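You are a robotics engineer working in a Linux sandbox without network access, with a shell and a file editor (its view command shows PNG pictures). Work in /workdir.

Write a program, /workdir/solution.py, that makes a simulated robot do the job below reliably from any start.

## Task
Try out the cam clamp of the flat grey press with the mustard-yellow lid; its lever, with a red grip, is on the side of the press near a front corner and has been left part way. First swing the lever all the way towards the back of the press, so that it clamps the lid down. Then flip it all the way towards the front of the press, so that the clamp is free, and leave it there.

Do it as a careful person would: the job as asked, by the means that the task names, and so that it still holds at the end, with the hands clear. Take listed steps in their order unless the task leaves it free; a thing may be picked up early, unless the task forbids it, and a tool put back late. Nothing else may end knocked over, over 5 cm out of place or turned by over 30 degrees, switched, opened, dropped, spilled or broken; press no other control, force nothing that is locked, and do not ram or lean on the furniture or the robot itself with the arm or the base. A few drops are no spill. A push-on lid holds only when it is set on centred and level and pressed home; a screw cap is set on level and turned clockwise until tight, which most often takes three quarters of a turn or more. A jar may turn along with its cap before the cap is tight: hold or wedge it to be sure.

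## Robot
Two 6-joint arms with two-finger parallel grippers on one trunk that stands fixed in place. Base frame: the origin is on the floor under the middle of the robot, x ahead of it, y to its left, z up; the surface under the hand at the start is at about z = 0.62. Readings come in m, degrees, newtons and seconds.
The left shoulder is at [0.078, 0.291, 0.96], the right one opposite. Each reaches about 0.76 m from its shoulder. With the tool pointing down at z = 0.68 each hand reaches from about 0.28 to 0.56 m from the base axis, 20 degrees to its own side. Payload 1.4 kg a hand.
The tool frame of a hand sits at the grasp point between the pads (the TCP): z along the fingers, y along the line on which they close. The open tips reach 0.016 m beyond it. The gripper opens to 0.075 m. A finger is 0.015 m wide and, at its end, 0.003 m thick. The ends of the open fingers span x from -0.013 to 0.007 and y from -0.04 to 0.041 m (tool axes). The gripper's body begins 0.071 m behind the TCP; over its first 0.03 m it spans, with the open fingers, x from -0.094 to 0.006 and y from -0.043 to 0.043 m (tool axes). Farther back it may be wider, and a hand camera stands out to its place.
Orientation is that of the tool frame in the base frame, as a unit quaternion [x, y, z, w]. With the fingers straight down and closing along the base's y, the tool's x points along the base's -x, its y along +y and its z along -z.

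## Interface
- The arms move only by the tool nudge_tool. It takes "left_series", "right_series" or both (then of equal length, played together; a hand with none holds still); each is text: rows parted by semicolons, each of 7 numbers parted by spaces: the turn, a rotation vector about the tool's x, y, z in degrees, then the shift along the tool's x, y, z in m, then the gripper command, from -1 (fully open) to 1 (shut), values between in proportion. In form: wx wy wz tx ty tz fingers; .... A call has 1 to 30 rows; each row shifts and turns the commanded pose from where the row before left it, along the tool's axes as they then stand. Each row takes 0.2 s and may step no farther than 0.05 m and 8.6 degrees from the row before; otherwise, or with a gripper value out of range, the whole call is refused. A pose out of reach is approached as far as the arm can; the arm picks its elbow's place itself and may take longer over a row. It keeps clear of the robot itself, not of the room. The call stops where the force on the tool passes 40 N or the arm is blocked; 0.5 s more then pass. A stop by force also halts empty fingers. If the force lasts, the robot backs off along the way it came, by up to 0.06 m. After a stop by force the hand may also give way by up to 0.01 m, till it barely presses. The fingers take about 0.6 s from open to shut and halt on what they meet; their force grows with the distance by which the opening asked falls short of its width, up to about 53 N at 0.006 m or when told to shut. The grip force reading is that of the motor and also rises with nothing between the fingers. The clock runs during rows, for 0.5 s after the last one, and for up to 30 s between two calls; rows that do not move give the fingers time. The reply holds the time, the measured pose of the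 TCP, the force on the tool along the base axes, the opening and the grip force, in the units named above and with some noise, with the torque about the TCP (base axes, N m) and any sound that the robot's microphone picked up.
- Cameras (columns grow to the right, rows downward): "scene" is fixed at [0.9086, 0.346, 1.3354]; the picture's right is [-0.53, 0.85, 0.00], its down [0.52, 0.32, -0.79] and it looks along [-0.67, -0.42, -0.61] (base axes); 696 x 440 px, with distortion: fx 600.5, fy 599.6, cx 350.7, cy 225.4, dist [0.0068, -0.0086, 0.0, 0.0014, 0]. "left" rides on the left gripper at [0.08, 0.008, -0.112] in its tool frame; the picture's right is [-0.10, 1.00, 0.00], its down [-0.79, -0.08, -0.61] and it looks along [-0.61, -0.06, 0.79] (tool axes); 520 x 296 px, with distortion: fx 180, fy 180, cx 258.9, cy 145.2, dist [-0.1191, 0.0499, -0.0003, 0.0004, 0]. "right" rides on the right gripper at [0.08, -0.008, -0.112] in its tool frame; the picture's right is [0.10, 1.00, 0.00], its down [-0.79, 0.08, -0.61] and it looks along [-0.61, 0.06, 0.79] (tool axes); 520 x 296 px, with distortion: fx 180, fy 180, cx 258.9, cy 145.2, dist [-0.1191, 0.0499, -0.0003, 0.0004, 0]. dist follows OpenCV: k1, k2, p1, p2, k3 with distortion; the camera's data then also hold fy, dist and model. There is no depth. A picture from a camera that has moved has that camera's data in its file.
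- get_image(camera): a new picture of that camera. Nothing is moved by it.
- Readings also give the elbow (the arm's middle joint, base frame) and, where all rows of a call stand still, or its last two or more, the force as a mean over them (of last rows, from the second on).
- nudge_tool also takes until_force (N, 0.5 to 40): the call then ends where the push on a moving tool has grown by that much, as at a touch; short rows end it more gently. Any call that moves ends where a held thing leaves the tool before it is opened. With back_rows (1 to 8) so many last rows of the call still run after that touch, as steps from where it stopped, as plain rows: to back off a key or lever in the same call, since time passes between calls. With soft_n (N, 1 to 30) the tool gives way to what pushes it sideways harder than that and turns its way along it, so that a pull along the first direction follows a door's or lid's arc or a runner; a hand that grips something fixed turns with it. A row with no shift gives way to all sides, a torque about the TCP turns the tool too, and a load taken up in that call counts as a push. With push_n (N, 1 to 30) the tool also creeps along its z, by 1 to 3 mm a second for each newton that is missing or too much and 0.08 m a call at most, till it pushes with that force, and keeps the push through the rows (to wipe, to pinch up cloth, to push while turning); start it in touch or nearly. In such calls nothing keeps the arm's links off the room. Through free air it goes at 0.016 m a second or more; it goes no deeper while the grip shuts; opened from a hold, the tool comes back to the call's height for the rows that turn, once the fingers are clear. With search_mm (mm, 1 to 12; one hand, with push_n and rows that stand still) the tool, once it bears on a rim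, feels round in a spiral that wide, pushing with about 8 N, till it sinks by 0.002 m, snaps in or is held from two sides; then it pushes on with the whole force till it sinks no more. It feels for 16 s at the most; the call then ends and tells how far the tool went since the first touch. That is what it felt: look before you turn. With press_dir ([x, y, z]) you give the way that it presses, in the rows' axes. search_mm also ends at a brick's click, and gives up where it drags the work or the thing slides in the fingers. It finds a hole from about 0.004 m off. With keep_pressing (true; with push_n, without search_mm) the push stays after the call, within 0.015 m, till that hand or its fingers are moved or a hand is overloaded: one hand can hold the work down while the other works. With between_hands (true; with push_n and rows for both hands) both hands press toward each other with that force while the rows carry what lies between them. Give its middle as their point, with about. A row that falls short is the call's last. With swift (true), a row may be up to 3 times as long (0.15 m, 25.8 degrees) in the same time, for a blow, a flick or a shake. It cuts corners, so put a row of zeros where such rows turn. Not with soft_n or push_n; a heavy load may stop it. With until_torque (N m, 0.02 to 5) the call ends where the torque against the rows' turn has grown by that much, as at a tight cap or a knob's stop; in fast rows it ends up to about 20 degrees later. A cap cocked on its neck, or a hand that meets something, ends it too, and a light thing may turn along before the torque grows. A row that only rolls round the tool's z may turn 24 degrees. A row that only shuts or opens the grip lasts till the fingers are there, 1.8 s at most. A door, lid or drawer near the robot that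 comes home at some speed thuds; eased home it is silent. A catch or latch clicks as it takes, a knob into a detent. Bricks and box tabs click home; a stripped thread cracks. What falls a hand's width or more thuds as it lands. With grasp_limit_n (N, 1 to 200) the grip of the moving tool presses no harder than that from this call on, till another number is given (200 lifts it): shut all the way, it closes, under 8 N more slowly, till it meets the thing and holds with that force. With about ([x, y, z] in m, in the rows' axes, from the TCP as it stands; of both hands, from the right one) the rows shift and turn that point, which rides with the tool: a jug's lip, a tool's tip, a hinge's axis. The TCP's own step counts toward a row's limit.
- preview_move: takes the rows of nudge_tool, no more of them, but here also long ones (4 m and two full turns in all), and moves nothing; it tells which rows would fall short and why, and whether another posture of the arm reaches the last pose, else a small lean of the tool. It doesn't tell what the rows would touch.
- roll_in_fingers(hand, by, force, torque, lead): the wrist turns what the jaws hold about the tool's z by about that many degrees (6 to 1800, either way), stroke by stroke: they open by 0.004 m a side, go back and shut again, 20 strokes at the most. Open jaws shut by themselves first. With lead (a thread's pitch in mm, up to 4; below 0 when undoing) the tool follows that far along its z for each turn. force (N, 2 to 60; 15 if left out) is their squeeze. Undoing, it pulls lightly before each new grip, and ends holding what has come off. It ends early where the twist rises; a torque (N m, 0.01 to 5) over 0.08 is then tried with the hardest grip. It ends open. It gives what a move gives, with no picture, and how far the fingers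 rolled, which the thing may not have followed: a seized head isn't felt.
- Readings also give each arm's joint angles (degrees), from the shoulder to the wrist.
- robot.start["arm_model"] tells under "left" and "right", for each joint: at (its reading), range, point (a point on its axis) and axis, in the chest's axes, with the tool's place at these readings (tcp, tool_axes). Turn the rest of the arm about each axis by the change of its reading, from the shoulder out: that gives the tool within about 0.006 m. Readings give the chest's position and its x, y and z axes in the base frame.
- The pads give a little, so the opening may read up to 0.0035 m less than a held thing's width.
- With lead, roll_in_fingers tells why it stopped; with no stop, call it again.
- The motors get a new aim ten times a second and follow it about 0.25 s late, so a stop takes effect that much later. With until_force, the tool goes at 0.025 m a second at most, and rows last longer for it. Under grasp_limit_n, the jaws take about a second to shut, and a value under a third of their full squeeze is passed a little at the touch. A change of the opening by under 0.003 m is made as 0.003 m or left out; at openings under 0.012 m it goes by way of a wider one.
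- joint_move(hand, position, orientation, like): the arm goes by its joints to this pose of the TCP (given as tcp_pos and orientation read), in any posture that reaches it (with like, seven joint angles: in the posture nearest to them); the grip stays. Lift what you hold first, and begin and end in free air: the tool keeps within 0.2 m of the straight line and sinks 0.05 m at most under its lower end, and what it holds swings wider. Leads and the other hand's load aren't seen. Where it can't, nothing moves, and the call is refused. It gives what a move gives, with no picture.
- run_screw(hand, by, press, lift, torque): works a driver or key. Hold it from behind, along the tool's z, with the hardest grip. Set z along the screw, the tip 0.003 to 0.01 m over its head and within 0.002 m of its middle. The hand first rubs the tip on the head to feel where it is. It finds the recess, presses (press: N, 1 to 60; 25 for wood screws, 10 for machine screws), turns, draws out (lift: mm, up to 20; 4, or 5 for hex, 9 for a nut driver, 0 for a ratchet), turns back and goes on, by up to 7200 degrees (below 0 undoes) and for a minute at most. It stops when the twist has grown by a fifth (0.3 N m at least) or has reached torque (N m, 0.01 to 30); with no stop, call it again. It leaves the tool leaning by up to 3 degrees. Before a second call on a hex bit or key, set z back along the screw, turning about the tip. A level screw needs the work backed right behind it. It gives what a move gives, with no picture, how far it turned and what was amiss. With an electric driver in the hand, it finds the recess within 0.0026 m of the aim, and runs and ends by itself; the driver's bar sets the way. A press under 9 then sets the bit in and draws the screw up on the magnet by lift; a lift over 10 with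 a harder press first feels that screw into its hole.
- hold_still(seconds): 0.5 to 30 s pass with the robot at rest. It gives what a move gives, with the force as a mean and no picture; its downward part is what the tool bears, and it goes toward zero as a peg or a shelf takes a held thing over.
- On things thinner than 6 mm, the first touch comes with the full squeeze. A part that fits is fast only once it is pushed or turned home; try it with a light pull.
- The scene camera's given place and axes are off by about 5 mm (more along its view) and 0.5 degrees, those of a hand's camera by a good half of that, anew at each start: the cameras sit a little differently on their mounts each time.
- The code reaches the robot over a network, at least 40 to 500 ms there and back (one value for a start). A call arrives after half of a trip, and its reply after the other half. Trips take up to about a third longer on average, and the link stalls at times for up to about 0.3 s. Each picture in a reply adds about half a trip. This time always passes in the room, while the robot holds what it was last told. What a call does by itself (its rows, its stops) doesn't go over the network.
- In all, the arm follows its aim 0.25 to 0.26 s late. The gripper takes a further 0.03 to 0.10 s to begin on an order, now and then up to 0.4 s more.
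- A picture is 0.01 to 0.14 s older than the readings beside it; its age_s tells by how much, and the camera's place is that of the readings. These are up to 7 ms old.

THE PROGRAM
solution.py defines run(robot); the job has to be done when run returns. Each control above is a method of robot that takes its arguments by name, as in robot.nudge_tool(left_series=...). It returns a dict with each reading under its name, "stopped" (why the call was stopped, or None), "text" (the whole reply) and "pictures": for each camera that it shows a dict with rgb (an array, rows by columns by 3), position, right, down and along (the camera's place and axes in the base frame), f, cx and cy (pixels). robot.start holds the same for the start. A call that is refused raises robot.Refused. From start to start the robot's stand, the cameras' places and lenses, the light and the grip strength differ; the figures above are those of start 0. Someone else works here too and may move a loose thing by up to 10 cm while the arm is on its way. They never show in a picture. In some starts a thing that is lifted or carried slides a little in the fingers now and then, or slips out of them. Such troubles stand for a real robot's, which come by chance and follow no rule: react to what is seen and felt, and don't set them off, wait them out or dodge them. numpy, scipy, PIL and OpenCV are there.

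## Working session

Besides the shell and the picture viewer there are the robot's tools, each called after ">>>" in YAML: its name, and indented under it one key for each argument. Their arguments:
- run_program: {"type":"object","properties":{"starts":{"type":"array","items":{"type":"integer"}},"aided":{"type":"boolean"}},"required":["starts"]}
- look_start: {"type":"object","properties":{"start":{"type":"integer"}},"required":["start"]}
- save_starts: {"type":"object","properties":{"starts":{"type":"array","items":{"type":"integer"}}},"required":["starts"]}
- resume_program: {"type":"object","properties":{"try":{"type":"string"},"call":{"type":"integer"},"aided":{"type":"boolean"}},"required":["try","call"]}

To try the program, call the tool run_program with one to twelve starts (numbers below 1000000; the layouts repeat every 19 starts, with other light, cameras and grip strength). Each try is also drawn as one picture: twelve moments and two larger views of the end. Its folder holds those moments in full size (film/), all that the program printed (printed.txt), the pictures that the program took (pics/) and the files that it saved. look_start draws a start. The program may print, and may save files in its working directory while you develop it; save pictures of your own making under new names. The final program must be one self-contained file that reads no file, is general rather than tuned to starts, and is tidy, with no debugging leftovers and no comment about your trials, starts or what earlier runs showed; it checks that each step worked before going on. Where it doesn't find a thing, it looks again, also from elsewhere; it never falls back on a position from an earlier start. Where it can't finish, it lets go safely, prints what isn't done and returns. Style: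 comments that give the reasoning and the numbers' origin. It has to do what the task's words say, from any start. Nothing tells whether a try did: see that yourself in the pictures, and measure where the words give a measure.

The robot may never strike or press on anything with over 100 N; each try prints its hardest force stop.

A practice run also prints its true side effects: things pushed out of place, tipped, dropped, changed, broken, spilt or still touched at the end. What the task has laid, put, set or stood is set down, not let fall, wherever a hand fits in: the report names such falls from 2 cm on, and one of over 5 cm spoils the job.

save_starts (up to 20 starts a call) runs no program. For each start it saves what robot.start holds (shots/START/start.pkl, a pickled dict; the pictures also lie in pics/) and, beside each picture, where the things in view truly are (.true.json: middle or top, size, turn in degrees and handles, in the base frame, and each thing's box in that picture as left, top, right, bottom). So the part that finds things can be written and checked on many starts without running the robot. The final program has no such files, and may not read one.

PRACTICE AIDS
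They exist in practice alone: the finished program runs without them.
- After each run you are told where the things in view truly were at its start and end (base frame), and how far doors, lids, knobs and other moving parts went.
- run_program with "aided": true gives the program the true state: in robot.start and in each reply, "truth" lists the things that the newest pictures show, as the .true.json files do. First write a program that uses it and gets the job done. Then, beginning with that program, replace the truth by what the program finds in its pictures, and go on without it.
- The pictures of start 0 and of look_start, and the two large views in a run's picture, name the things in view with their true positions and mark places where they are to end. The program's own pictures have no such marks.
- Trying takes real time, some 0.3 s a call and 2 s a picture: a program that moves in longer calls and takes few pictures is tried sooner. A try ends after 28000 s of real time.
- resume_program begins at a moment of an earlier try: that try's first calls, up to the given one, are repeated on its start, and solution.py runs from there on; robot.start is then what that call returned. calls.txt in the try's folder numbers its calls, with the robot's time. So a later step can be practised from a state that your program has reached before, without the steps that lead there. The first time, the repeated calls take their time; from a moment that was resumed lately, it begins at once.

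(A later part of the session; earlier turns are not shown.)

View /workdir/v/a.png

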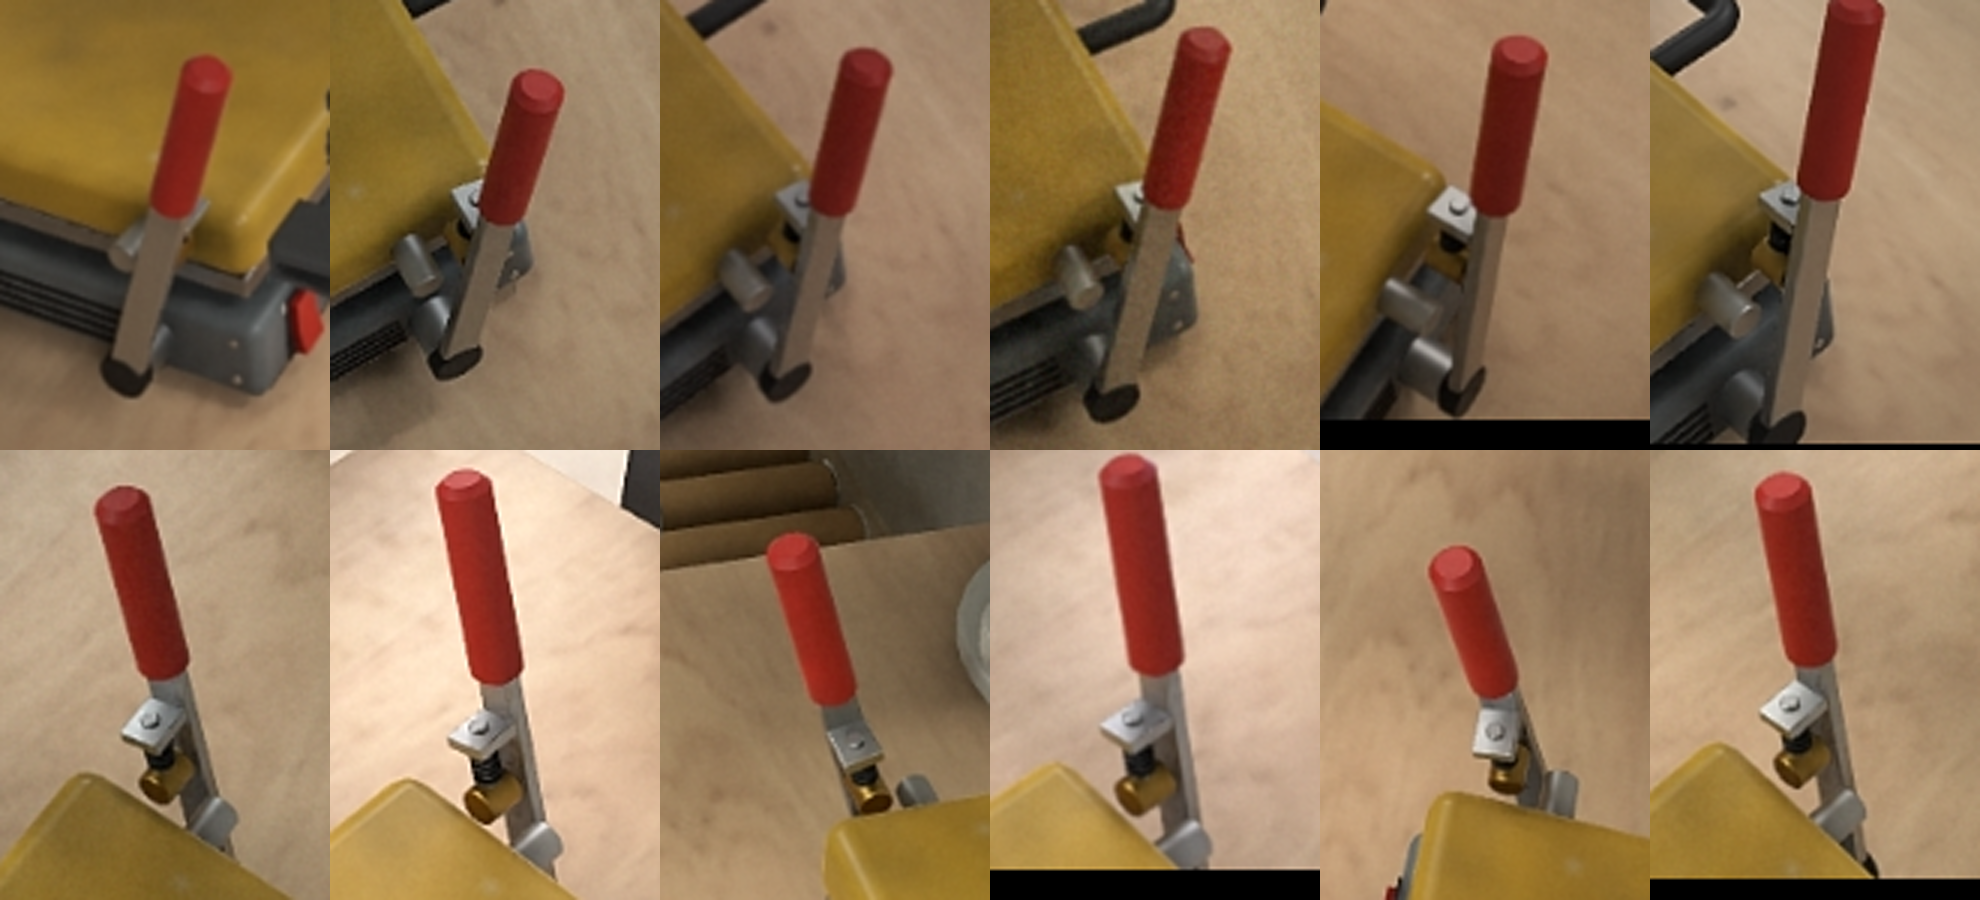

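View /workdir/v/b.png

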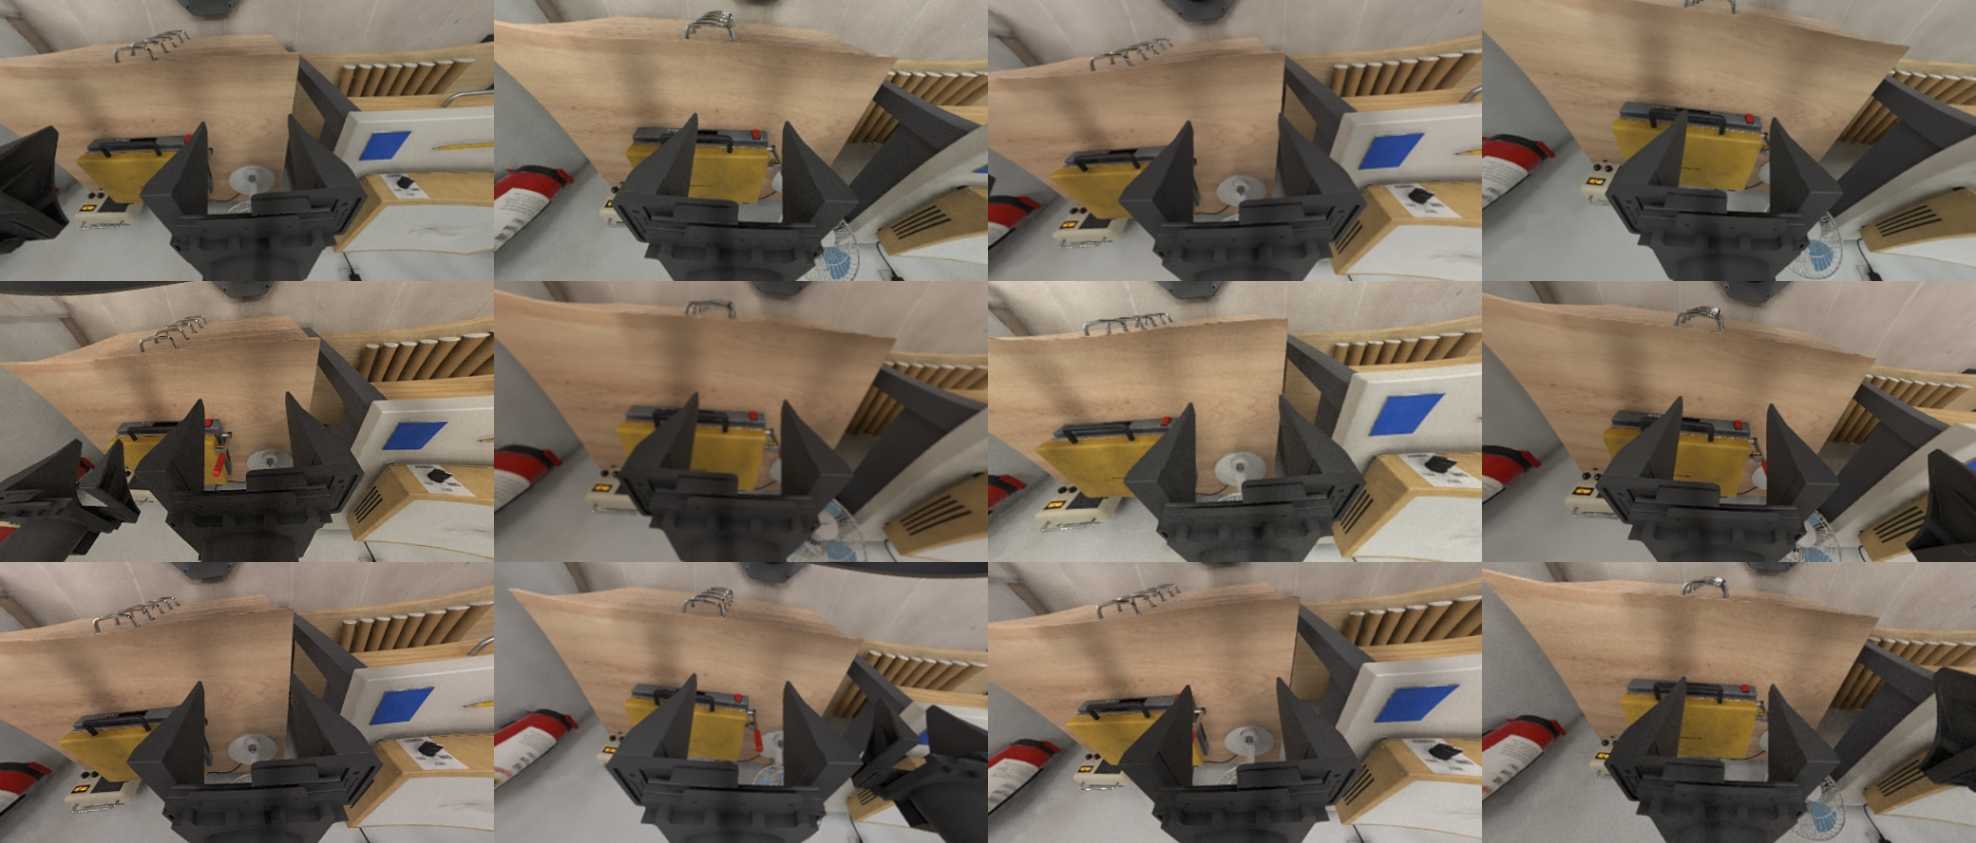

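```bash
cd /workdir; cat > kin.py <<'E'
import numpy as np,pickle
from scipy.spatial.transform import Rotation as R
from scipy.optimize import least_squares
d=pickle.load(open('/workdir/shots/0/start.pkl','rb'))
def fk(hand,q,pts=False):
    m=d['arm_model'][hand]
    Rr=np.eye(3);t=np.zeros(3);P=[];A=[]
    for i in range(7):
        a=np.array(m['axis'][i]);p=np.array(m['point'][i])
        P.append(Rr@p+t+[0,0,.96]);A.append(Rr@a)
        Ri=R.from_rotvec(a*np.radians(q[i]-m['at'][i])).as_matrix()
        t=t+Rr@(p-Ri@p);Rr=Rr@Ri
    pos=Rr@np.array(m['tcp'])+t+[0,0,.96]
    Ro=Rr@np.array(m['tool_axes']).T
    if pts: return pos,Ro,np.array(P),np.array(A)
    return pos,Ro
def ik(hand,p,Ro,q0=None):
    m=d['arm_model'][hand];idx=[0,1,3,4,5,6]
    lo=np.array(m['range'])[idx,0];hi=np.array(m['range'])[idx,1]
    def full(x):
        q=np.zeros(7);q[idx]=x;return q
    def f(x):
        a,b=fk(hand,full(x));return np.r_[a-p,0.2*R.from_matrix(b@Ro.T).as_rotvec()]
    r=least_squares(f,np.array(m['at'] if q0 is None else q0)[idx],bounds=(lo,hi))
    return full(r.x),np.linalg.norm(r.fun)
def tool(pitch,yaw=0):
    a=np.radians(pitch)
    z=np.array([np.cos(a),0,-np.sin(a)]);y=np.array([0,1.,0]);x=np.cross(y,z)
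    return R.from_euler('z',yaw,degrees=True).as_matrix()@np.c_[x,y,z]
if __name__=='__main__':
  np.set_printoptions(precision=2,suppress=True,linewidth=150)
  for hand in ['left','right']:
    for y in [0.033,-0.067]:
      for pitch in [15,30,45,60]:
        for th in [-12,17,48]:
            t=np.radians(th);p=np.array([.62-.195*np.sin(t),y,.655+.195*np.cos(t)])
            q,e=ik(hand,p,tool(pitch))
            _,_,P,A=fk(hand,q,True)
            J=np.cross(A,p-P)
            print(hand,y,pitch,th,q.round(0),round(e,3),'arms',J@np.array([np.cos(t),0,np.sin(t)]))
E
python3 kin.py
```

```text
left 0.033 15 -12 [ 31.  59.   0.  79. -31. 119.   9.] 0.0 arms [-0.26  0.04  0.   -0.13 -0.05  0.01 -0.  ]
left 0.033 15 17 [ 37.  46.   0. 107. -45. 126.  11.] 0.0 arms [-0.26 -0.25  0.   -0.33 -0.14  0.02 -0.  ]
left 0.033 15 48 [ 45.  49.   0. 124. -62. 133.  15.] 0.0 arms [-0.18 -0.43  0.   -0.36 -0.18  0.04 -0.  ]
left 0.033 30 -12 [ 29.  60.   0.  63.   0. 115.  16.] 0.0 arms [-0.26  0.03  0.   -0.13 -0.1   0.03 -0.  ]
left 0.033 30 17 [ 35.  43.   0.  97. -14. 120.  19.] 0.0 arms [-0.26 -0.25  0.   -0.35 -0.18  0.05 -0.  ]
left 0.033 30 48 [ 42.  41.   0. 118. -31. 126.  24.] 0.0 arms [-0.18 -0.43  0.   -0.4  -0.19  0.07 -0.  ]
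left 0.033 45 -12 [ 27.  80.   0.  14.  44. 109.  20.] 0.001 arms [-0.26  0.03  0.   -0.06 -0.15  0.04  0.  ]
left 0.033 45 17 [ 33.  47.   0.  79.  14. 112.  24.] 0.0 arms [-0.26 -0.26  0.   -0.34 -0.2   0.07 -0.  ]
left 0.033 45 48 [ 39.  40.   0. 106.  -4. 116.  30.] 0.0 arms [-0.18 -0.44  0.   -0.42 -0.19  0.08 -0.  ]
left 0.033 60 -12 [ 26.  79.   0.  14.  52. 102.  21.] 0.037 arms [-0.26  0.03  0.   -0.07 -0.16  0.06  0.01]
left 0.033 60 17 [ 30.  59.   0.  50.  45. 105.  27.] 0.0 arms [-0.26 -0.26  0.   -0.31 -0.21  0.08 -0.  ]
left 0.033 60 48 [ 36.  45.   0.  89.  21. 107.  32.] 0.0 arms [-0.18 -0.45  0.   -0.41 -0.18  0.08 -0.  ]
left -0.067 15 -12 [ 39.  73.   0.  49. -13. 128.  12.] 0.0 arms [-0.36  0.05  0.   -0.06 -0.04  0.01 -0.  ]
left -0.067 15 17 [ 46.  56.   0.  85. -30. 134.  15.] 0.0 arms [-0.35 -0.25  0.   -0.28 -0.12  0.03 -0.  ]
left -0.067 15 48 [ 54.  56.   0. 102. -44. 141.  20.] 0.0 arms [-0.25 -0.46  0.   -0.35 -0.16  0.06 -0.  ]
left -0.067 30 -12 [ 37.  85.   0.  14.  26. 121.  20.] 0.007 arms [-0.36  0.05  0.   -0.02 -0.09  0.04  0.  ]
left -0.067 30 17 [ 44.  56.   0.  71.   2. 127.  26.] 0.0 arms [-0.35 -0.26  0.   -0.29 -0.16  0.07 -0.  ]
left -0.067 30 48 [ 51.  51.   0.  94. -13. 133.  32.] 0.0 arms [-0.25 -0.46  0.   -0.38 -0.17  0.09 -0.  ]
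left -0.067 45 -12 [ 35.  82.   0.  14.  36. 113.  24.] 0.037 arms [-0.36  0.05  0.   -0.03 -0.11  0.06  0.  ]
left -0.067 45 17 [ 41.  65.   0.  44.  34. 118.  32.] 0.0 arms [-0.35 -0.26  0.   -0.27 -0.18  0.09 -0.  ]
left -0.067 45 48 [ 48.  53.   0.  80.  13. 122.  38.] 0.0 arms [-0.25 -0.47  0.   -0.39 -0.17  0.1  -0.  ]
left -0.067 60 -12 [ 33.  81.   0.  14.  44. 105.  27.] 0.07 arms [-0.36  0.05  0.   -0.04 -0.13  0.09  0.01]
left -0.067 60 17 [ 39.  78.   0.  14.  59. 108.  34.] 0.02 arms [-0.35 -0.26  0.   -0.23 -0.2   0.1   0.01]
left -0.067 60 48 [ 45.  61.   0.  59.  38. 111.  41.] 0.0 arms [-0.25 -0.48  0.   -0.37 -0.16  0.09 -0.  ]
right 0.033 15 -12 [ 36.  67.   0.  62. -21. 125.  11.] 0.0 arms [-0.33  0.05  0.   -0.08 -0.05  0.01  0.  ]
right 0.033 15 17 [ 43.  52.   0.  93. -36. 131.  14.] 0.0 arms [-0.32 -0.25  0.   -0.3  -0.13  0.03  0.  ]
right 0.033 15 48 [ 51.  53.   0. 110. -50. 139.  18.] 0.0 arms [-0.22 -0.44  0.   -0.35 -0.17  0.05  0.  ]
right 0.033 30 -12 [ 35.  73.   0.  38.  15. 120.  19.] 0.0 arms [-0.33  0.05  0.   -0.07 -0.1   0.03  0.  ]
right 0.033 30 17 [ 41.  51.   0.  81.  -4. 125.  24.] 0.0 arms [-0.32 -0.25  0.   -0.31 -0.16  0.06  0.  ]
right 0.033 30 48 [ 49.  47.   0. 103. -19. 131.  30.] 0.0 arms [-0.22 -0.45  0.   -0.39 -0.18  0.08  0.  ]
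right 0.033 45 -12 [ 33.  81.   0.  14.  39. 112.  23.] 0.024 arms [-0.33  0.04  0.   -0.04 -0.12  0.06  0.  ]
right 0.033 45 17 [ 39.  57.   0.  59.  26. 116.  29.] 0.0 arms [-0.32 -0.26  0.   -0.3  -0.19  0.08  0.  ]
right 0.033 45 48 [ 45.  48.   0.  90.   7. 120.  36.] 0.0 arms [-0.22 -0.46  0.   -0.4  -0.18  0.1   0.  ]
right 0.033 60 -12 [ 31.  80.   0.  14.  47. 104.  25.] 0.058 arms [-0.33  0.04  0.   -0.05 -0.14  0.08  0.01]
right 0.033 60 17 [ 36.  78.   0.  14.  62. 107.  32.] 0.007 arms [-0.32 -0.26  0.   -0.23 -0.2   0.09  0.  ]
right 0.033 60 48 [ 42.  54.   0.  71.  31. 110.  38.] 0.0 arms [-0.22 -0.47  0.   -0.38 -0.16  0.09  0.  ]
right -0.067 15 -12 [ 27.  56.   0.  86. -35. 116.   8.] 0.0 arms [-0.23  0.03  0.   -0.14 -0.05  0.01  0.  ]
right -0.067 15 17 [ 33.  44.   0. 113. -49. 122.  10.] 0.0 arms [-0.22 -0.25  0.   -0.35 -0.14  0.02  0.  ]
right -0.067 15 48 [ 41.  48.   0. 130. -68. 130.  13.] 0.0 arms [-0.16 -0.42  0.   -0.36 -0.19  0.04  0.  ]
right -0.067 30 -12 [ 26.  56.   0.  71.  -5. 112.  14.] 0.0 arms [-0.23  0.03  0.   -0.15 -0.11  0.02  0.  ]
right -0.067 30 17 [ 31.  40.   0. 103. -19. 117.  17.] 0.0 arms [-0.22 -0.25  0.   -0.37 -0.18  0.04  0.  ]
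right -0.067 30 48 [ 38.  39.   0. 124. -36. 123.  22.] 0.0 arms [-0.16 -0.43  0.   -0.41 -0.2   0.06  0.  ]
right -0.067 45 -12 [ 24.  67.   0.  40.  31. 107.  18.] 0.0 arms [-0.23  0.03  0.   -0.12 -0.15  0.04  0.  ]
right -0.067 45 17 [ 29.  43.   0.  86.  10. 110.  22.] 0.0 arms [-0.22 -0.25  0.   -0.36 -0.21  0.06  0.  ]
right -0.067 45 48 [ 35.  37.   0. 112.  -8. 114.  27.] 0.0 arms [-0.16 -0.43  0.   -0.43 -0.2   0.07  0.  ]
right -0.067 60 -12 [ 23.  78.   0.  14.  54. 101.  19.] 0.028 arms [-0.23  0.03  0.   -0.08 -0.17  0.05  0.  ]
right -0.067 60 17 [ 27.  53.   0.  61.  39. 103.  24.] 0.0 arms [-0.22 -0.26  0.   -0.33 -0.22  0.07  0.  ]
right -0.067 60 48 [ 32.  41.   0.  96.  17. 105.  29.] 0.0 arms [-0.16 -0.44  0.   -0.42 -0.18  0.07  0.  ]
```

```bash
cd /workdir; cat > solution.py <<'E'
import numpy as np, pickle
from scipy.spatial.transform import Rotation as R
np.set_printoptions(precision=4,suppress=True,linewidth=170)
def tool(pitch):
    a=np.radians(pitch)
    z=np.array([np.cos(a),0,-np.sin(a)]);y=np.array([0,1.,0]);x=np.cross(y,z)
    return np.c_[x,y,z]
def lever(r):
    tr=r.get('truth')
    if tr is None: return None
    if isinstance(tr,dict):
        tr=tr.get('things') or [t for v in tr.values() for t in (v['things'] if isinstance(v,dict) else v)]
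    for t in tr:
        if t['name']=='platen clamp lever': return t
def run(robot):
    s=robot.start
    print(repr(s['truth'])[:600])
    L=lever(s); piv=np.array(L['pivot'])
    h='left' if piv[1]>0 else 'right'
    def show(tag,r):
        l=lever(r)
        print(tag,'t',r['clock'],'p',r[h+'_tcp_pos'],'rot',np.degrees((R.from_quat(r[h+'_orientation'])*R.from_matrix(Rt).inv()).as_rotvec()).round(1),'F',r[h+'_ft_force'],'T',r[h+'_torque'],'w',r[h+'_grip_width'],r[h+'_gripper_force'],'stop',r['stopped'],'ang',l and l['now'],list(r.get('pictures',{})))
    Rt=tool(25)
    def at(th,rad=0.195):
        t=np.radians(th);return piv+rad*np.array([-np.sin(t),0,np.cos(t)])
    g=at(17.2)
    cmd=g-0.10*Rt[:,2]
    r=robot.joint_move(hand=h,position=cmd.tolist(),orientation=R.from_matrix(Rt).as_quat().tolist())
    print(r['text']);print('cmd',cmd);show('pre',r)
    def go(pts,grip,**kw):
        nonlocal cmd
        rows=[]
        for p in pts:
            d=Rt.T@(p-cmd);cmd=p
            rows.append('0 0 0 %.5f %.5f %.5f %.3f'%(*d,grip))
        r=robot.nudge_tool(**{h+'_series':';'.join(rows)},**kw)
        print('cmd',cmd);return r
    r=go([cmd]*2,-1);print(r['text']);show('still',r)
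    for c in ['scene',h]: robot.get_image(camera=c)
    r=go(np.linspace(cmd,g-0.05*Rt[:,2],5)[1:],-1);show('mid',r)
    r=go(np.linspace(cmd,g,5)[1:],-1);show('at',r)
    for c in ['scene',h]: robot.get_image(camera=c)
    r=go([cmd]*4,1);show('shut',r)
    th=17.2
    for t in [12,8,5,2,-1,-4,-7,-10,-13]:
        r=go([at(a) for a in np.linspace(th,t,4)[1:]],1);th=t;show('back %g'%t,r)
        if r['stopped']: print(r['text']);break
    for c in ['scene',h]: robot.get_image(camera=c)
    for t in [-4,0,4,8,12,20,28,34,38,41,44,47]:
        r=go([at(a) for a in np.linspace(th,t,4)[1:]],1);th=t;show('fw %g'%t,r)
        if r['stopped']: print(r['text']);break
    for c in ['scene',h]: robot.get_image(camera=c)
    r=go([at(41)],1);show('relax',r)
    r=go([cmd]*4,-1);show('open',r)
    r=go(np.linspace(cmd,cmd-0.08*Rt[:,2],5)[1:],-1);show('out',r)
    for c in ['scene',h]: r=robot.get_image(camera=c)
    print(r.keys(),r['text'])
E
```

```text
(no output)
```

>>> run_program:
  starts: [0,2]
  aided: true

```text
start 0: the program ran to its end; ended at 37 s after 36 calls; force stops 2, the hardest at 40 N; side effects: none; picture: runs/003_start0/film.png
truly, at the start (base frame, m): platen clamp lever middle [0.584, 0.032, 0.772], turned to 17.2 degrees (shut -4.0, open 40.0); blue paint swatch middle [0.443, 0.46, 0.852], turned -90.0 degrees; sprung shoe of the clamp lever middle [0.594, 0.017, 0.738], slid to -0.0 (shut 0.0, open 0.004); dry mounting press power switch middle [0.554, -0.035, 0.656], turned to -7.0 degrees (shut -7.0, open 7.0); light box dimmer dial middle [0.516, 0.52, 0.895], turned to 0.0 degrees (shut 0.0, open 120.0)
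truly, at the end (base frame, m): platen clamp lever middle [0.541, 0.032, 0.749], turned to 40.0 degrees (shut -4.0, open 40.0); sprung shoe of the clamp lever middle [0.564, 0.017, 0.722], slid to -0.0 (shut 0.0, open 0.004); dry mounting press power switch middle [0.554, -0.035, 0.656], turned to -7.0 degrees (shut -7.0, open 7.0); heated platen middle [0.696, -0.205, 0.717], turned to -0.0 degrees (shut 0.0, open 65.0); top plan chest drawer middle [0.599, -0.18, 0.532], slid to 0.0 (shut 0.0, open 0.613); desk fan vanes middle [0.803, 0.18, 0.885], turned to 0.0 degrees (shut 0.0, open 180.0); dry mounting press middle [0.71, -0.194, 0.675], turned -90.0 degrees; desk fan speed dial middle [0.775, 0.18, 0.667], turned to 0.0 degrees (shut 0.0, open 120.0); blue paint swatch middle [0.443, 0.46, 0.852], turned -90.0 degrees
truly, parts that move: platen clamp lever turns from -4 (shut) to 40 (open) degrees: 17.2 at the start, -2.1 to 40 on the way, 40 at the end; sprung shoe of the clamp lever slides from 0 (shut) to 4 (open) mm: -0 at the start, -0 to 2.4 on the way, -0 at the end; dry mounting press power switch turns from -7 (shut) to 7 (open) degrees: -7 at the start, -7 to -7 on the way, -7 at the end; light box dimmer dial turns from 0 (shut) to 120 (open) degrees: 0 at the start, 0 to 0 on the way, 0 at the end; desk fan vanes turns from 0 (shut) to 180 (open) degrees: 0 at the start, 0 to 0 on the way, 0 at the end; heated platen turns from 0 (shut) to 65 (open) degrees: -0 at the start, -0 to -0 on the way, -0 at the end; desk fan speed dial turns from 0 (shut) to 120 (open) degrees: 0 at the start, 0 to 0 on the way, 0 at the end; top plan chest drawer slides from 0 (shut) to 613 (open) mm: 0 at the start, 0 to 0 on the way, 0 at the end
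2 t 26.5 p [0.55, 0.0319, 0.843] rot [1.8 6.3 2.3] F [5.8, -0.3, -4.8] T [-0.47, -0.24, -0.13] w 0.0215 52.9 stop None ang 19.8 []
cmd [0.5533 0.033  0.8382]
fw 20 t 27.8 p [0.5241, 0.0319, 0.8326] rot [0.7 6.8 2.5] F [13.5, -7.9, -9.8] T [-0.26, -0.23, 0.2] w 0.0215 52.9 stop None ang 28.1 []
cmd [0.5285 0.033  0.8272]
fw 28 t 29.1 p [0.4988, 0.0316, 0.8173] rot [0.2 7.5 2.3] F [15.2, -6.4, -14.5] T [-0.5, -0.22, -0.05] w 0.0215 52.8 stop None ang 36.7 []
cmd [0.511  0.033  0.8167]
fw 34 t 30.3 p [0.489, 0.0313, 0.8106] rot [-0.3  6.9  1.8] F [22.3, -6.9, -18.8] T [-0.04, 0.27, -0.02] w 0.0215 53.3 stop None ang 40.0 []
cmd [0.4999 0.033  0.8087]
fw 38 t 31.7 p [0.4897, 0.0315, 0.8086] rot [-1.7  5.7  2. ] F [-1.1, 2.0, -0.8] T [-0.13, 0.03, 0.05] w 0.0215 53.0 stop stopped in row 3 (left hand): the force on the tool passed its limit at 40 N (the readings are from after the stop); the commanded pose is now the measured one ang 40.0 []
clock: 31.7
left_tcp_pos: [0.4897, 0.0315, 0.8086]
left_orientation: [-0.023, 0.869, -0.003, 0.495]
left_ft_force: [-1.1, 2.0, -0.8]
left_torque: [-0.13, 0.03, 0.05]
left_grip_width: 0.0215
left_gripper_force: 53.0
left_joint angles: [41.1, 38.7, 0.0, 113.5, -23.4, 125.4, 26.8]
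left_elbow: [0.1989, 0.1779, 1.1662]
right_tcp_pos: [0.3088, -0.1196, 0.9567]
right_orientation: [-0.003, 1.0, -0.002, -0.005]
right_ft_force: [-0.1, 0.2, -0.7]
right_torque: [-0.01, -0.02, 0.0]
right_grip_width: 0.075
right_gripper_force: 0.1
right_joint angles: [31.6, 16.6, 0.0, 91.0, 73.1, 90.0, 31.3]
right_elbow: [0.1411, -0.2501, 1.213]
left joints allow a turn about the tool's z of: [30.0, -90.0]
chest position: [-0.0002, -0.0001, 0.9599]
chest axes: [[1.0, 0.0, 0.0], [0.0, 1.0, 0.0], [0.0, 0.0, 1.0]]
stops so far: 2, the hardest at 40 N
stopped in row 3 (left hand): the force on the tool passed its limit at 40 N (the readings are from after the stop); the commanded pose is now the measured one
cmd [0.4921 0.033  0.8022]
relax t 33.0 p [0.4889, 0.0318, 0.8087] rot [-1.9  5.3  2.3] F [10.0, -3.8, -3.9] T [0.67, 0.25, 0.42] w 0.0215 53.2 stop None ang 40.0 []
cmd [0.4921 0.033  0.8022]
open t 34.9 p [0.4818, 0.03, 0.8042] rot [-1.3  5.9  1.8] F [1.2, -0.6, -0.6] T [-0.03, -0.01, -0.05] w 0.0745 0.1 stop None ang 40.0 []
cmd [0.4196 0.033  0.836 ]
out t 36.3 p [0.4131, 0.0269, 0.844] rot [-1.2  5.9  1.8] F [5.1, -3.6, -2.2] T [-0.07, -0.05, -0.11] w 0.0745 0.0 stop None ang 40.0 []
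dict_keys(['stopped', 'text', 'taken', 'truth', 'pictures']) taken

start 2: the program crashed; ended at 23 s after 25 calls; force stops 2, the hardest at 40 N; side effects: mounter clamp is still touched; mounter clamp was not taken as far as it goes; picture: runs/003_start2/film.png
truly, at the start (base frame, m): platen clamp lever middle [0.584, -0.068, 0.772], turned to 17.2 degrees (shut -4.0, open 40.0); sprung shoe of the clamp lever middle [0.594, -0.083, 0.738], slid to -0.0 (shut 0.0, open 0.004); dry mounting press power switch middle [0.554, -0.135, 0.656], turned to -7.0 degrees (shut -7.0, open 7.0); blue paint swatch middle [0.443, 0.36, 0.852], turned -90.0 degrees; heated platen middle [0.696, -0.305, 0.717], turned to -0.0 degrees (shut 0.0, open 65.0)
truly, at the end (base frame, m): platen clamp lever middle [0.629, -0.068, 0.777], turned to -4.0 degrees (shut -4.0, open 40.0); sprung shoe of the clamp lever middle [0.626, -0.083, 0.743], slid to 0.0015 (shut 0.0, open 0.004); dry mounting press power switch middle [0.554, -0.135, 0.656], turned to -7.0 degrees (shut -7.0, open 7.0); desk fan vanes middle [0.803, 0.08, 0.885], turned to 0.0 degrees (shut 0.0, open 180.0); desk fan speed dial middle [0.775, 0.08, 0.667], turned to 0.0 degrees (shut 0.0, open 120.0); heated platen middle [0.696, -0.305, 0.717], turned to -0.0 degrees (shut 0.0, open 65.0); desk fan middle [0.845, 0.08, 0.819], turned -90.0 degrees; dry mounting press middle [0.71, -0.294, 0.675], turned -90.0 degrees; dry mounting press plug middle [0.93, -0.2, 0.641], turned 0.0 degrees; top plan chest drawer middle [0.599, -0.28, 0.532], slid to 0.0 (shut 0.0, open 0.613); blue paint swatch middle [0.443, 0.36, 0.852], turned -90.0 degrees; desk fan cord middle [0.991, -0.096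, 0.649]; desk fan plug middle [1.028, -0.2, 0.8], turned -90.0 degrees; dry mounting press cord middle [0.913, -0.315, 0.642]
truly, parts that move: platen clamp lever turns from -4 (shut) to 40 (open) degrees: 17.2 at the start, -4 to 17.3 on the way, -4 at the end; sprung shoe of the clamp lever slides from 0 (shut) to 4 (open) mm: -0 at the start, -0 to 2.3 on the way, 1.5 at the end; dry mounting press power switch turns from -7 (shut) to 7 (open) degrees: -7 at the start, -7 to -7 on the way, -7 at the end; heated platen turns from 0 (shut) to 65 (open) degrees: -0 at the start, -0 to -0 on the way, -0 at the end; desk fan vanes turns from 0 (shut) to 180 (open) degrees: 0 at the start, 0 to 0 on the way, 0 at the end; desk fan speed dial turns from 0 (shut) to 120 (open) degrees: 0 at the start, 0 to 0 on the way, 0 at the end; top plan chest drawer slides from 0 (shut) to 613 (open) mm: 0 at the start, 0 to 0 on the way, 0 at the end
0]
chest position: [0.0001, 0.0001, 0.9601]
chest axes: [[1.0, 0.0, -0.0002], [0.0, 1.0, 0.0], [0.0002, 0.0, 1.0]]
heard: click
stops so far: 1, the hardest at 40 N
stopped in row 3 (right hand): the force on the tool passed its limit at 40 N (the readings are from after the stop); the commanded pose is now the measured one
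cmd [ 0.6336 -0.067   0.8495]
fw -4 t 21.1 p [0.6297, -0.0613, 0.8542] rot [1.3 0.2 0.7] F [28.2, 10.1, -13.3] T [-0.52, -0.22, -0.17] w 0.0217 55.7 stop None ang -3.9 []
cmd [ 0.62  -0.067  0.85 ]
fw 0 t 22.1 p [0.6309, -0.0618, 0.8526] rot [ 1.4 -1.5  1.2] F [-4.0, -2.8, -0.8] T [-0.02, -0.14, 0.15] w 0.0217 55.9 stop stopped in row 2 (right hand): the force on the tool passed its limit at 40 N (the readings are from after the stop); the commanded pose is now the measured one ang -4.0 []
clock: 22.1
left_tcp_pos: [0.2663, 0.0551, 0.9842]
left_orientation: [0.003, 1.0, -0.004, -0.001]
left_ft_force: [0.6, 0.7, 0.5]
left_torque: [-0.01, 0.03, -0.02]
left_grip_width: 0.0751
left_gripper_force: 0.0
left_joint angles: [44.2, 17.1, 0.0, 84.0, 78.8, 89.6, 43.9]
left_elbow: [0.1299, 0.232, 1.2122]
right_tcp_pos: [0.6309, -0.0618, 0.8526]
right_orientation: [-0.002, 0.836, 0.016, 0.548]
right_ft_force: [-4.0, -2.8, -0.8]
right_torque: [-0.02, -0.14, 0.15]
right_grip_width: 0.0217
right_gripper_force: 55.9
right_joint angles: [28.1, 49.0, 0.0, 89.0, -22.1, 113.9, 12.7]
right_elbow: [0.2529, -0.197, 1.133]
right joints allow a turn about the tool's z of: [100.0, -130.0]
chest position: [-0.0002, 0.0001, 0.9601]
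chest axes: [[1.0, -0.0001, 0.0001], [0.0001, 1.0, 0.0], [-0.0001, 0.0, 1.0]]
stops so far: 2, the hardest at 40 N
stopped in row 2 (right hand): the force on the tool passed its limit at 40 N (the readings are from after the stop); the commanded pose is now the measured one
Traceback (most recent call last):
  File "solution.py", line 53, in run
    r=go([at(41)],1);show('relax',r)
  File "solution.py", line 36, in go
    r=robot.nudge_tool(**{h+'_series':';'.join(rows)},**kw)
Refused: row 1 steps farther than a row can; nothing moved
```

```bash
cd /workdir; grep -E "^(cmd|pre|still|mid|at|shut|back|fw|relax|open|out|heard)" runs/003_start0/printed.txt | cut -c1-220; echo; grep -E "^(cmd|pre|still|mid|at|shut|back|fw|relax|open|out|heard)" runs/003_start2/printed.txt| cut -c1-220; head -c 2500 runs/003_start0/printed.txt; ls runs/003_start0 runs/003_start0/pics; cat runs/003_start0/calls.txt | cut -c1-150 | head
```

```text
cmd [0.4717 0.033  0.8835]
pre t 1.4 p [0.4731, 0.0303, 0.8907] rot [-1.1 -0.4 -0. ] F [0.6, 0.8, 0.5] T [-0.11, 0.01, -0.02] w 0.075 0.1 stop None ang 17.2 []
cmd [0.4717 0.033  0.8835]
still t 2.5 p [0.4729, 0.0303, 0.8898] rot [-1.  -0.3 -0.1] F [-0.1, 0.2, 2.6] T [0.0, 0.05, -0.02] w 0.075 0.1 stop None ang 17.2 []
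cmd [0.517  0.033  0.8624]
mid t 4.5 p [0.5132, 0.0344, 0.8635] rot [0.2 0.3 0.3] F [-4.4, 2.4, 2.0] T [0.03, 0.03, 0.03] w 0.075 0.0 stop None ang 17.2 []
cmd [0.5623 0.033  0.8413]
at t 6.0 p [0.5597, 0.0334, 0.8438] rot [0.1 0.2 0.3] F [-5.5, 3.0, 2.9] T [-0.01, -0.01, 0.08] w 0.075 0.2 stop None ang 17.2 []
cmd [0.5623 0.033  0.8413]
shut t 8.3 p [0.5597, 0.0346, 0.844] rot [1.1 0.3 0. ] F [-4.6, 1.9, 2.5] T [0.29, 0.06, 0.36] w 0.0217 53.4 stop None ang 17.4 []
cmd [0.5795 0.033  0.8457]
back 12 t 9.6 p [0.5709, 0.0345, 0.8469] rot [1.9 1.1 0.2] F [-8.3, 3.9, 4.2] T [0.16, 0.14, 0.29] w 0.0215 52.8 stop None ang 14.1 []
cmd [0.5929 0.033  0.8481]
back 8 t 10.8 p [0.5836, 0.0344, 0.8497] rot [2.1 1.  0.4] F [-11.6, 5.6, 4.9] T [0.09, 0.19, 0.18] w 0.0215 53.0 stop None ang 10.5 []
cmd [0.603  0.033  0.8493]
back 5 t 12.1 p [0.5941, 0.0348, 0.8513] rot [2.1 1.  0.3] F [-8.1, 1.6, 2.3] T [0.3, 0.2, 0.31] w 0.0217 52.7 stop None ang 7.4 []
cmd [0.6132 0.033  0.8499]
back 2 t 13.3 p [0.6005, 0.0348, 0.852] rot [2.3 1.7 0.4] F [-14.0, 5.6, 4.6] T [-0.16, 0.08, -0.02] w 0.0217 53.1 stop None ang 5.7 []
cmd [0.6234 0.033  0.85  ]
back -1 t 14.6 p [0.6048, 0.0352, 0.8522] rot [2.8 2.8 0.5] F [-19.0, 7.5, 7.1] T [-0.31, 0.18, -0.07] w 0.0215 53.1 stop None ang 4.6 []
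cmd [0.6336 0.033  0.8495]
back -4 t 15.9 p [0.6109, 0.0351, 0.8525] rot [3.2 3.8 1.1] F [-21.8, 7.8, 9.4] T [-0.28, 0.22, -0.02] w 0.0217 52.6 stop None ang 3.0 []
cmd [0.6438 0.033  0.8485]
back -7 t 17.1 p [0.6249, 0.035, 0.8527] rot [3.1 3.3 1.1] F [-18.9, 6.5, 7.4] T [-0.04, 0.22, 0.26] w 0.0217 53.0 stop None ang -0.9 []
cmd [0.6539 0.033  0.847 ]
back -10 t 18.4 p [0.6296, 0.0353, 0.8524] rot [3.5 4.2 1.5] F [-25.2, 9.4, 10.6] T [-0.52, 0.05, 0.01] w 0.0217 53.2 stop None ang -2.1 []
cmd [0.6639 0.033  0.845 ]
back -13 t 19.7 p [0.6271, 0.0357, 0.854] rot [3.7 5.8 3.2] F [0.9, -3.1, 1.3] T [-0.2, -0.11, 0.2] w 0.0217 53.0 stop stopped in row 3 (left hand): the force on the tool passed its limit at 40 N (the readings are from a
cmd [0.6336 0.033  0.8495]
fw -4 t 21.4 p [0.6187, 0.032, 0.8552] rot [2.  2.1 2. ] F [20.2, -9.6, -7.8] T [0.54, -0.07, 0.19] w 0.0217 52.3 stop None ang 0.0 []
cmd [0.62  0.033 0.85 ]
fw 0 t 22.7 p [0.5946, 0.0323, 0.8535] rot [2.5 4.3 2.1] F [10.8, -6.6, -5.0] T [-0.04, -0.26, 0.18] w 0.0217 53.2 stop None ang 6.9 []
cmd [0.6064 0.033  0.8495]
fw 4 t 24.0 p [0.5784, 0.0322, 0.8508] rot [2.3 5.4 2.4] F [8.3, -5.2, -4.4] T [-0.12, -0.16, 0.12] w 0.0215 52.8 stop None ang 11.6 []
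cmd [0.5929 0.033  0.8481]
fw 8 t 25.2 p [0.5634, 0.032, 0.8471] rot [2.1 5.9 2.3] F [7.4, -3.5, -3.4] T [-0.28, -0.12, -0.07] w 0.0215 52.4 stop None ang 15.9 []
cmd [0.5795 0.033  0.8457]
fw 12 t 26.5 p [0.55, 0.0319, 0.843] rot [1.8 6.3 2.3] F [5.8, -0.3, -4.8] T [-0.47, -0.24, -0.13] w 0.0215 52.9 stop None ang 19.8 []
cmd [0.5533 0.033  0.8382]
fw 20 t 27.8 p [0.5241, 0.0319, 0.8326] rot [0.7 6.8 2.5] F [13.5, -7.9, -9.8] T [-0.26, -0.23, 0.2] w 0.0215 52.9 stop None ang 28.1 []
cmd [0.5285 0.033  0.8272]
fw 28 t 29.1 p [0.4988, 0.0316, 0.8173] rot [0.2 7.5 2.3] F [15.2, -6.4, -14.5] T [-0.5, -0.22, -0.05] w 0.0215 52.8 stop None ang 36.7 []
cmd [0.511  0.033  0.8167]
fw 34 t 30.3 p [0.489, 0.0313, 0.8106] rot [-0.3  6.9  1.8] F [22.3, -6.9, -18.8] T [-0.04, 0.27, -0.02] w 0.0215 53.3 stop None ang 40.0 []
cmd [0.4999 0.033  0.8087]
fw 38 t 31.7 p [0.4897, 0.0315, 0.8086] rot [-1.7  5.7  2. ] F [-1.1, 2.0, -0.8] T [-0.13, 0.03, 0.05] w 0.0215 53.0 stop stopped in row 3 (left hand): the force on the tool passed its limit at 40 N (the readings are fro
cmd [0.4921 0.033  0.8022]
relax t 33.0 p [0.4889, 0.0318, 0.8087] rot [-1.9  5.3  2.3] F [10.0, -3.8, -3.9] T [0.67, 0.25, 0.42] w 0.0215 53.2 stop None ang 40.0 []
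cmd [0.4921 0.033  0.8022]
open t 34.9 p [0.4818, 0.03, 0.8042] rot [-1.3  5.9  1.8] F [1.2, -0.6, -0.6] T [-0.03, -0.01, -0.05] w 0.0745 0.1 stop None ang 40.0 []
cmd [0.4196 0.033  0.836 ]
out t 36.3 p [0.4131, 0.0269, 0.844] rot [-1.2  5.9  1.8] F [5.1, -3.6, -2.2] T [-0.07, -0.05, -0.11] w 0.0745 0.0 stop None ang 40.0 []

cmd [ 0.4717 -0.067   0.8835]
pre t 1.4 p [0.4743, -0.0653, 0.8914] rot [ 0.5 -0.5  0.2] F [-0.2, 0.7, 2.0] T [-0.05, 0.08, 0.08] w 0.0751 0.1 stop None ang 17.2 []
cmd [ 0.4717 -0.067   0.8835]
still t 2.5 p [0.4734, -0.0656, 0.8902] rot [ 0.4 -0.3  0.2] F [-0.7, 0.0, 2.8] T [-0.04, 0.07, 0.06] w 0.0751 0.0 stop None ang 17.2 []
cmd [ 0.517  -0.067   0.8624]
mid t 4.4 p [0.5148, -0.0679, 0.8642] rot [ 0.1  0.3 -0.4] F [-5.5, -3.9, 2.3] T [0.0, 0.02, -0.04] w 0.0751 0.0 stop None ang 17.2 []
cmd [ 0.5623 -0.067   0.8413]
at t 5.8 p [0.5599, -0.0667, 0.8434] rot [ 0.2  0.1 -0.3] F [-6.5, -3.7, 1.4] T [0.03, 0.02, -0.03] w 0.0751 0.0 stop None ang 17.2 []
cmd [ 0.5623 -0.067   0.8413]
shut t 8.2 p [0.5607, -0.065, 0.8436] rot [0.5 0.1 0.2] F [-3.9, -2.6, 0.8] T [0.16, -0.01, 0.06] w 0.0215 56.0 stop None ang 17.3 []
cmd [ 0.5795 -0.067   0.8457]
back 12 t 9.4 p [0.5715, -0.0655, 0.8468] rot [0.1 1.1 0.2] F [-5.1, 0.2, 2.4] T [0.0, 0.24, -0.19] w 0.0215 56.5 stop None ang 14.1 []
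cmd [ 0.5929 -0.067   0.8481]
back 8 t 10.7 p [0.5862, -0.0655, 0.8497] rot [-0.2  0.7  0.3] F [-6.9, -2.7, 2.4] T [0.07, 0.11, -0.02] w 0.0215 56.2 stop None ang 9.5 []
cmd [ 0.603  -0.067   0.8493]
back 5 t 11.9 p [0.5966, -0.0652, 0.8512] rot [-0.2  0.8  0.3] F [-8.5, -3.1, 3.5] T [0.17, 0.11, 0.11] w 0.0215 55.8 stop None ang 6.4 []
cmd [ 0.6132 -0.067   0.8499]
back 2 t 13.2 p [0.6003, -0.0654, 0.851] rot [-0.7  2.   0.2] F [-15.9, -5.7, 6.3] T [0.36, 0.15, 0.17] w 0.0215 55.6 stop None ang 5.5 []
cmd [ 0.6234 -0.067   0.85  ]
back -1 t 14.5 p [0.6042, -0.0654, 0.8507] rot [-1.2  3.2  0. ] F [-19.8, -7.1, 8.6] T [0.51, 0.32, 0.16] w 0.0217 55.9 stop None ang 4.4 []
cmd [ 0.6336 -0.067   0.8495]
back -4 t 15.7 p [0.6095, -0.0656, 0.8509] rot [-1.5  4.7 -0.2] F [-22.9, -7.6, 10.7] T [0.56, 0.45, 0.18] w 0.0217 55.6 stop None ang 3.0 []
cmd [ 0.6438 -0.067   0.8485]
back -7 t 17.0 p [0.6233, -0.0656, 0.8512] rot [-1.7  4.5  0.4] F [-17.4, -6.3, 8.0] T [0.36, 0.43, 0.21] w 0.0217 55.7 stop None ang -1.1 []
cmd [ 0.6539 -0.067   0.847 ]
back -10 t 18.2 p [0.6277, -0.0657, 0.8505] rot [-1.8  5.3  0.1] F [-26.0, -10.1, 12.3] T [0.82, 0.38, 0.34] w 0.0217 55.7 stop None ang -2.4 []
cmd [ 0.6639 -0.067   0.845 ]
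back -13 t 19.3 p [0.6332, -0.0649, 0.8516] rot [-1.2  5.2  0.2] F [2.7, 1.4, -0.4] T [-0.18, 0.13, -0.07] w 0.0217 55.6 stop stopped in row 3 (right hand): the force on the tool passed its limit at 40 N (the readings ar
heard: click
cmd [ 0.6336 -0.067   0.8495]
fw -4 t 21.1 p [0.6297, -0.0613, 0.8542] rot [1.3 0.2 0.7] F [28.2, 10.1, -13.3] T [-0.52, -0.22, -0.17] w 0.0217 55.7 stop None ang -3.9 []
cmd [ 0.62  -0.067  0.85 ]
fw 0 t 22.1 p [0.6309, -0.0618, 0.8526] rot [ 1.4 -1.5  1.2] F [-4.0, -2.8, -0.8] T [-0.02, -0.14, 0.15] w 0.0217 55.9 stop stopped in row 2 (right hand): the force on the tool passed its limit at 40 N (the readings are 
[{'name': 'platen clamp lever', 'centre': [0.584, 0.032, 0.772], 'handles': [[0.565, 0.033, 0.832]], 'moves': 'turns', 'axis': [0.0, -1.0, 0.0], 'pivot': [0.62, 0.033, 0.655], 'now': 17.2, 'shut_open': [-4.0, 40.0]}, {'name': 'blue paint swatch', 'centre': [0.443, 0.46, 0.852], 'size': [0.08, 0.08, 0.004], 'yaw': -90.0, 'tilt': 0, 'foot_top_z': [0.85, 0.854]}, {'name': 'sprung shoe of the clamp lever', 'centre': [0.594, 0.017, 0.738], 'moves': 'slides', 'axis': [-0.3, 0.0, 0.96], 'now': -0.0, 'shut_open': [0.0, 0.004]}, {'name': 'dry mounting press power switch', 'centre': [0.554, -0.035, 0.65
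clock: 1.4
left_tcp_pos: [0.4731, 0.0303, 0.8907]
left_orientation: [-0.005, 0.841, -0.008, 0.54]
left_ft_force: [0.6, 0.8, 0.5]
left_torque: [-0.11, 0.01, -0.02]
left_grip_width: 0.075
left_gripper_force: 0.1
left_joint angles: [43.7, 24.7, 0.0, 118.7, -21.3, 128.4, 22.4]
left_elbow: [0.1539, 0.21, 1.2]
right_tcp_pos: [0.3088, -0.1196, 0.9566]
right_orientation: [-0.003, 1.0, -0.002, -0.005]
right_ft_force: [-0.4, 0.2, 0.7]
right_torque: [-0.01, -0.01, 0.01]
right_grip_width: 0.075
right_gripper_force: 0.1
right_joint angles: [31.6, 16.6, 0.0, 91.0, 73.1, 90.0, 31.3]
right_elbow: [0.1411, -0.2501, 1.213]
chest position: [-0.0, 0.0, 0.9601]
chest axes: [[1.0, 0.0, 0.0], [0.0, 1.0, 0.0], [0.0, 0.0, 1.0]]
cmd [0.4717 0.033  0.8835]
pre t 1.4 p [0.4731, 0.0303, 0.8907] rot [-1.1 -0.4 -0. ] F [0.6, 0.8, 0.5] T [-0.11, 0.01, -0.02] w 0.075 0.1 stop None ang 17.2 []
cmd [0.4717 0.033  0.8835]
clock: 2.5
left_tcp_pos: [0.4729, 0.0303, 0.8898]
left_orientation: [-0.004, 0.842, -0.008, 0.54]
left_ft_force: [-0.1, 0.2, 2.6]
left_mean force: [-0.51, 0.53, 1.73]
left_torque: [0.0, 0.05, -0.02]
left_grip_width: 0.075
left_gripper_force: 0.1
left_joint angles: [43.7, 24.8, 0.0, 118.7, -21.3, 128.4, 22.4]
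left_elbow: [0.1539, 0.21, 1.2]
right_tcp_pos: [0.3088, -0.1196, 0.9566]
right_orientation: [-0.003, 1.0, -0.002, -0.005]
right_ft_force: [0.3, 0.4, -0.3]
right_mean force: [-0.19, -0.08, 0.08]
right_torque: [0.0, -0.01, -0.01]
right_grip_width: 0.075
right_gripper_force: 0.0
right_joint angles: [31.6, 16.6, 0.0, 91.0, 73.1, 90.0, 31.3]
right_elbow: [0.1411, -0.2501, 1.213]
left joints allow a turn about the tool's z of: [40.0, -90.0]
chest position: [-0.0, 0.0, 0.9601]
chest axes: [[1.0, 0.0, 0.0], [0.0, 1.0, 0.0], [0.0, 0.0, 1.0]]
still t 2.5 p [0.4729, 0.0303, 0.8898] rot [-1.  -0.3 -0.1] F [-0.1, 0.2, 2.6] T [0.0, 0.05, -0.02] w 0.075 0.1 stop None ang 17.2 []
cmd [0.517  0.03runs/003_start0:
calls.txt
film
film.png
pics
printed.txt
solution.py

runs/003_start0/pics:
000_left.json
000_left.png
000_right.json
000_right.png
000_scene.json
000_scene.png
003_scene.json
003_scene.png
004_left.json
004_left.png
007_scene.json
007_scene.png
008_left.json
008_left.png
021_scene.json
021_scene.png
022_left.json
022_left.png
034_scene.json
034_scene.png
035_left.json
035_left.png
039_scene.json
039_scene.png
040_left.json
040_left.png
1 1.4 s joint_move
2 2.5 s nudge_tool
3 2.7 s get_image
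4 3.0 s get_image
5 4.5 s nudge_tool
6 6.0 s nudge_tool
7 6.1 s get_image
8 6.4 s get_image
9 8.3 s nudge_tool
10 9.6 s nudge_tool
```

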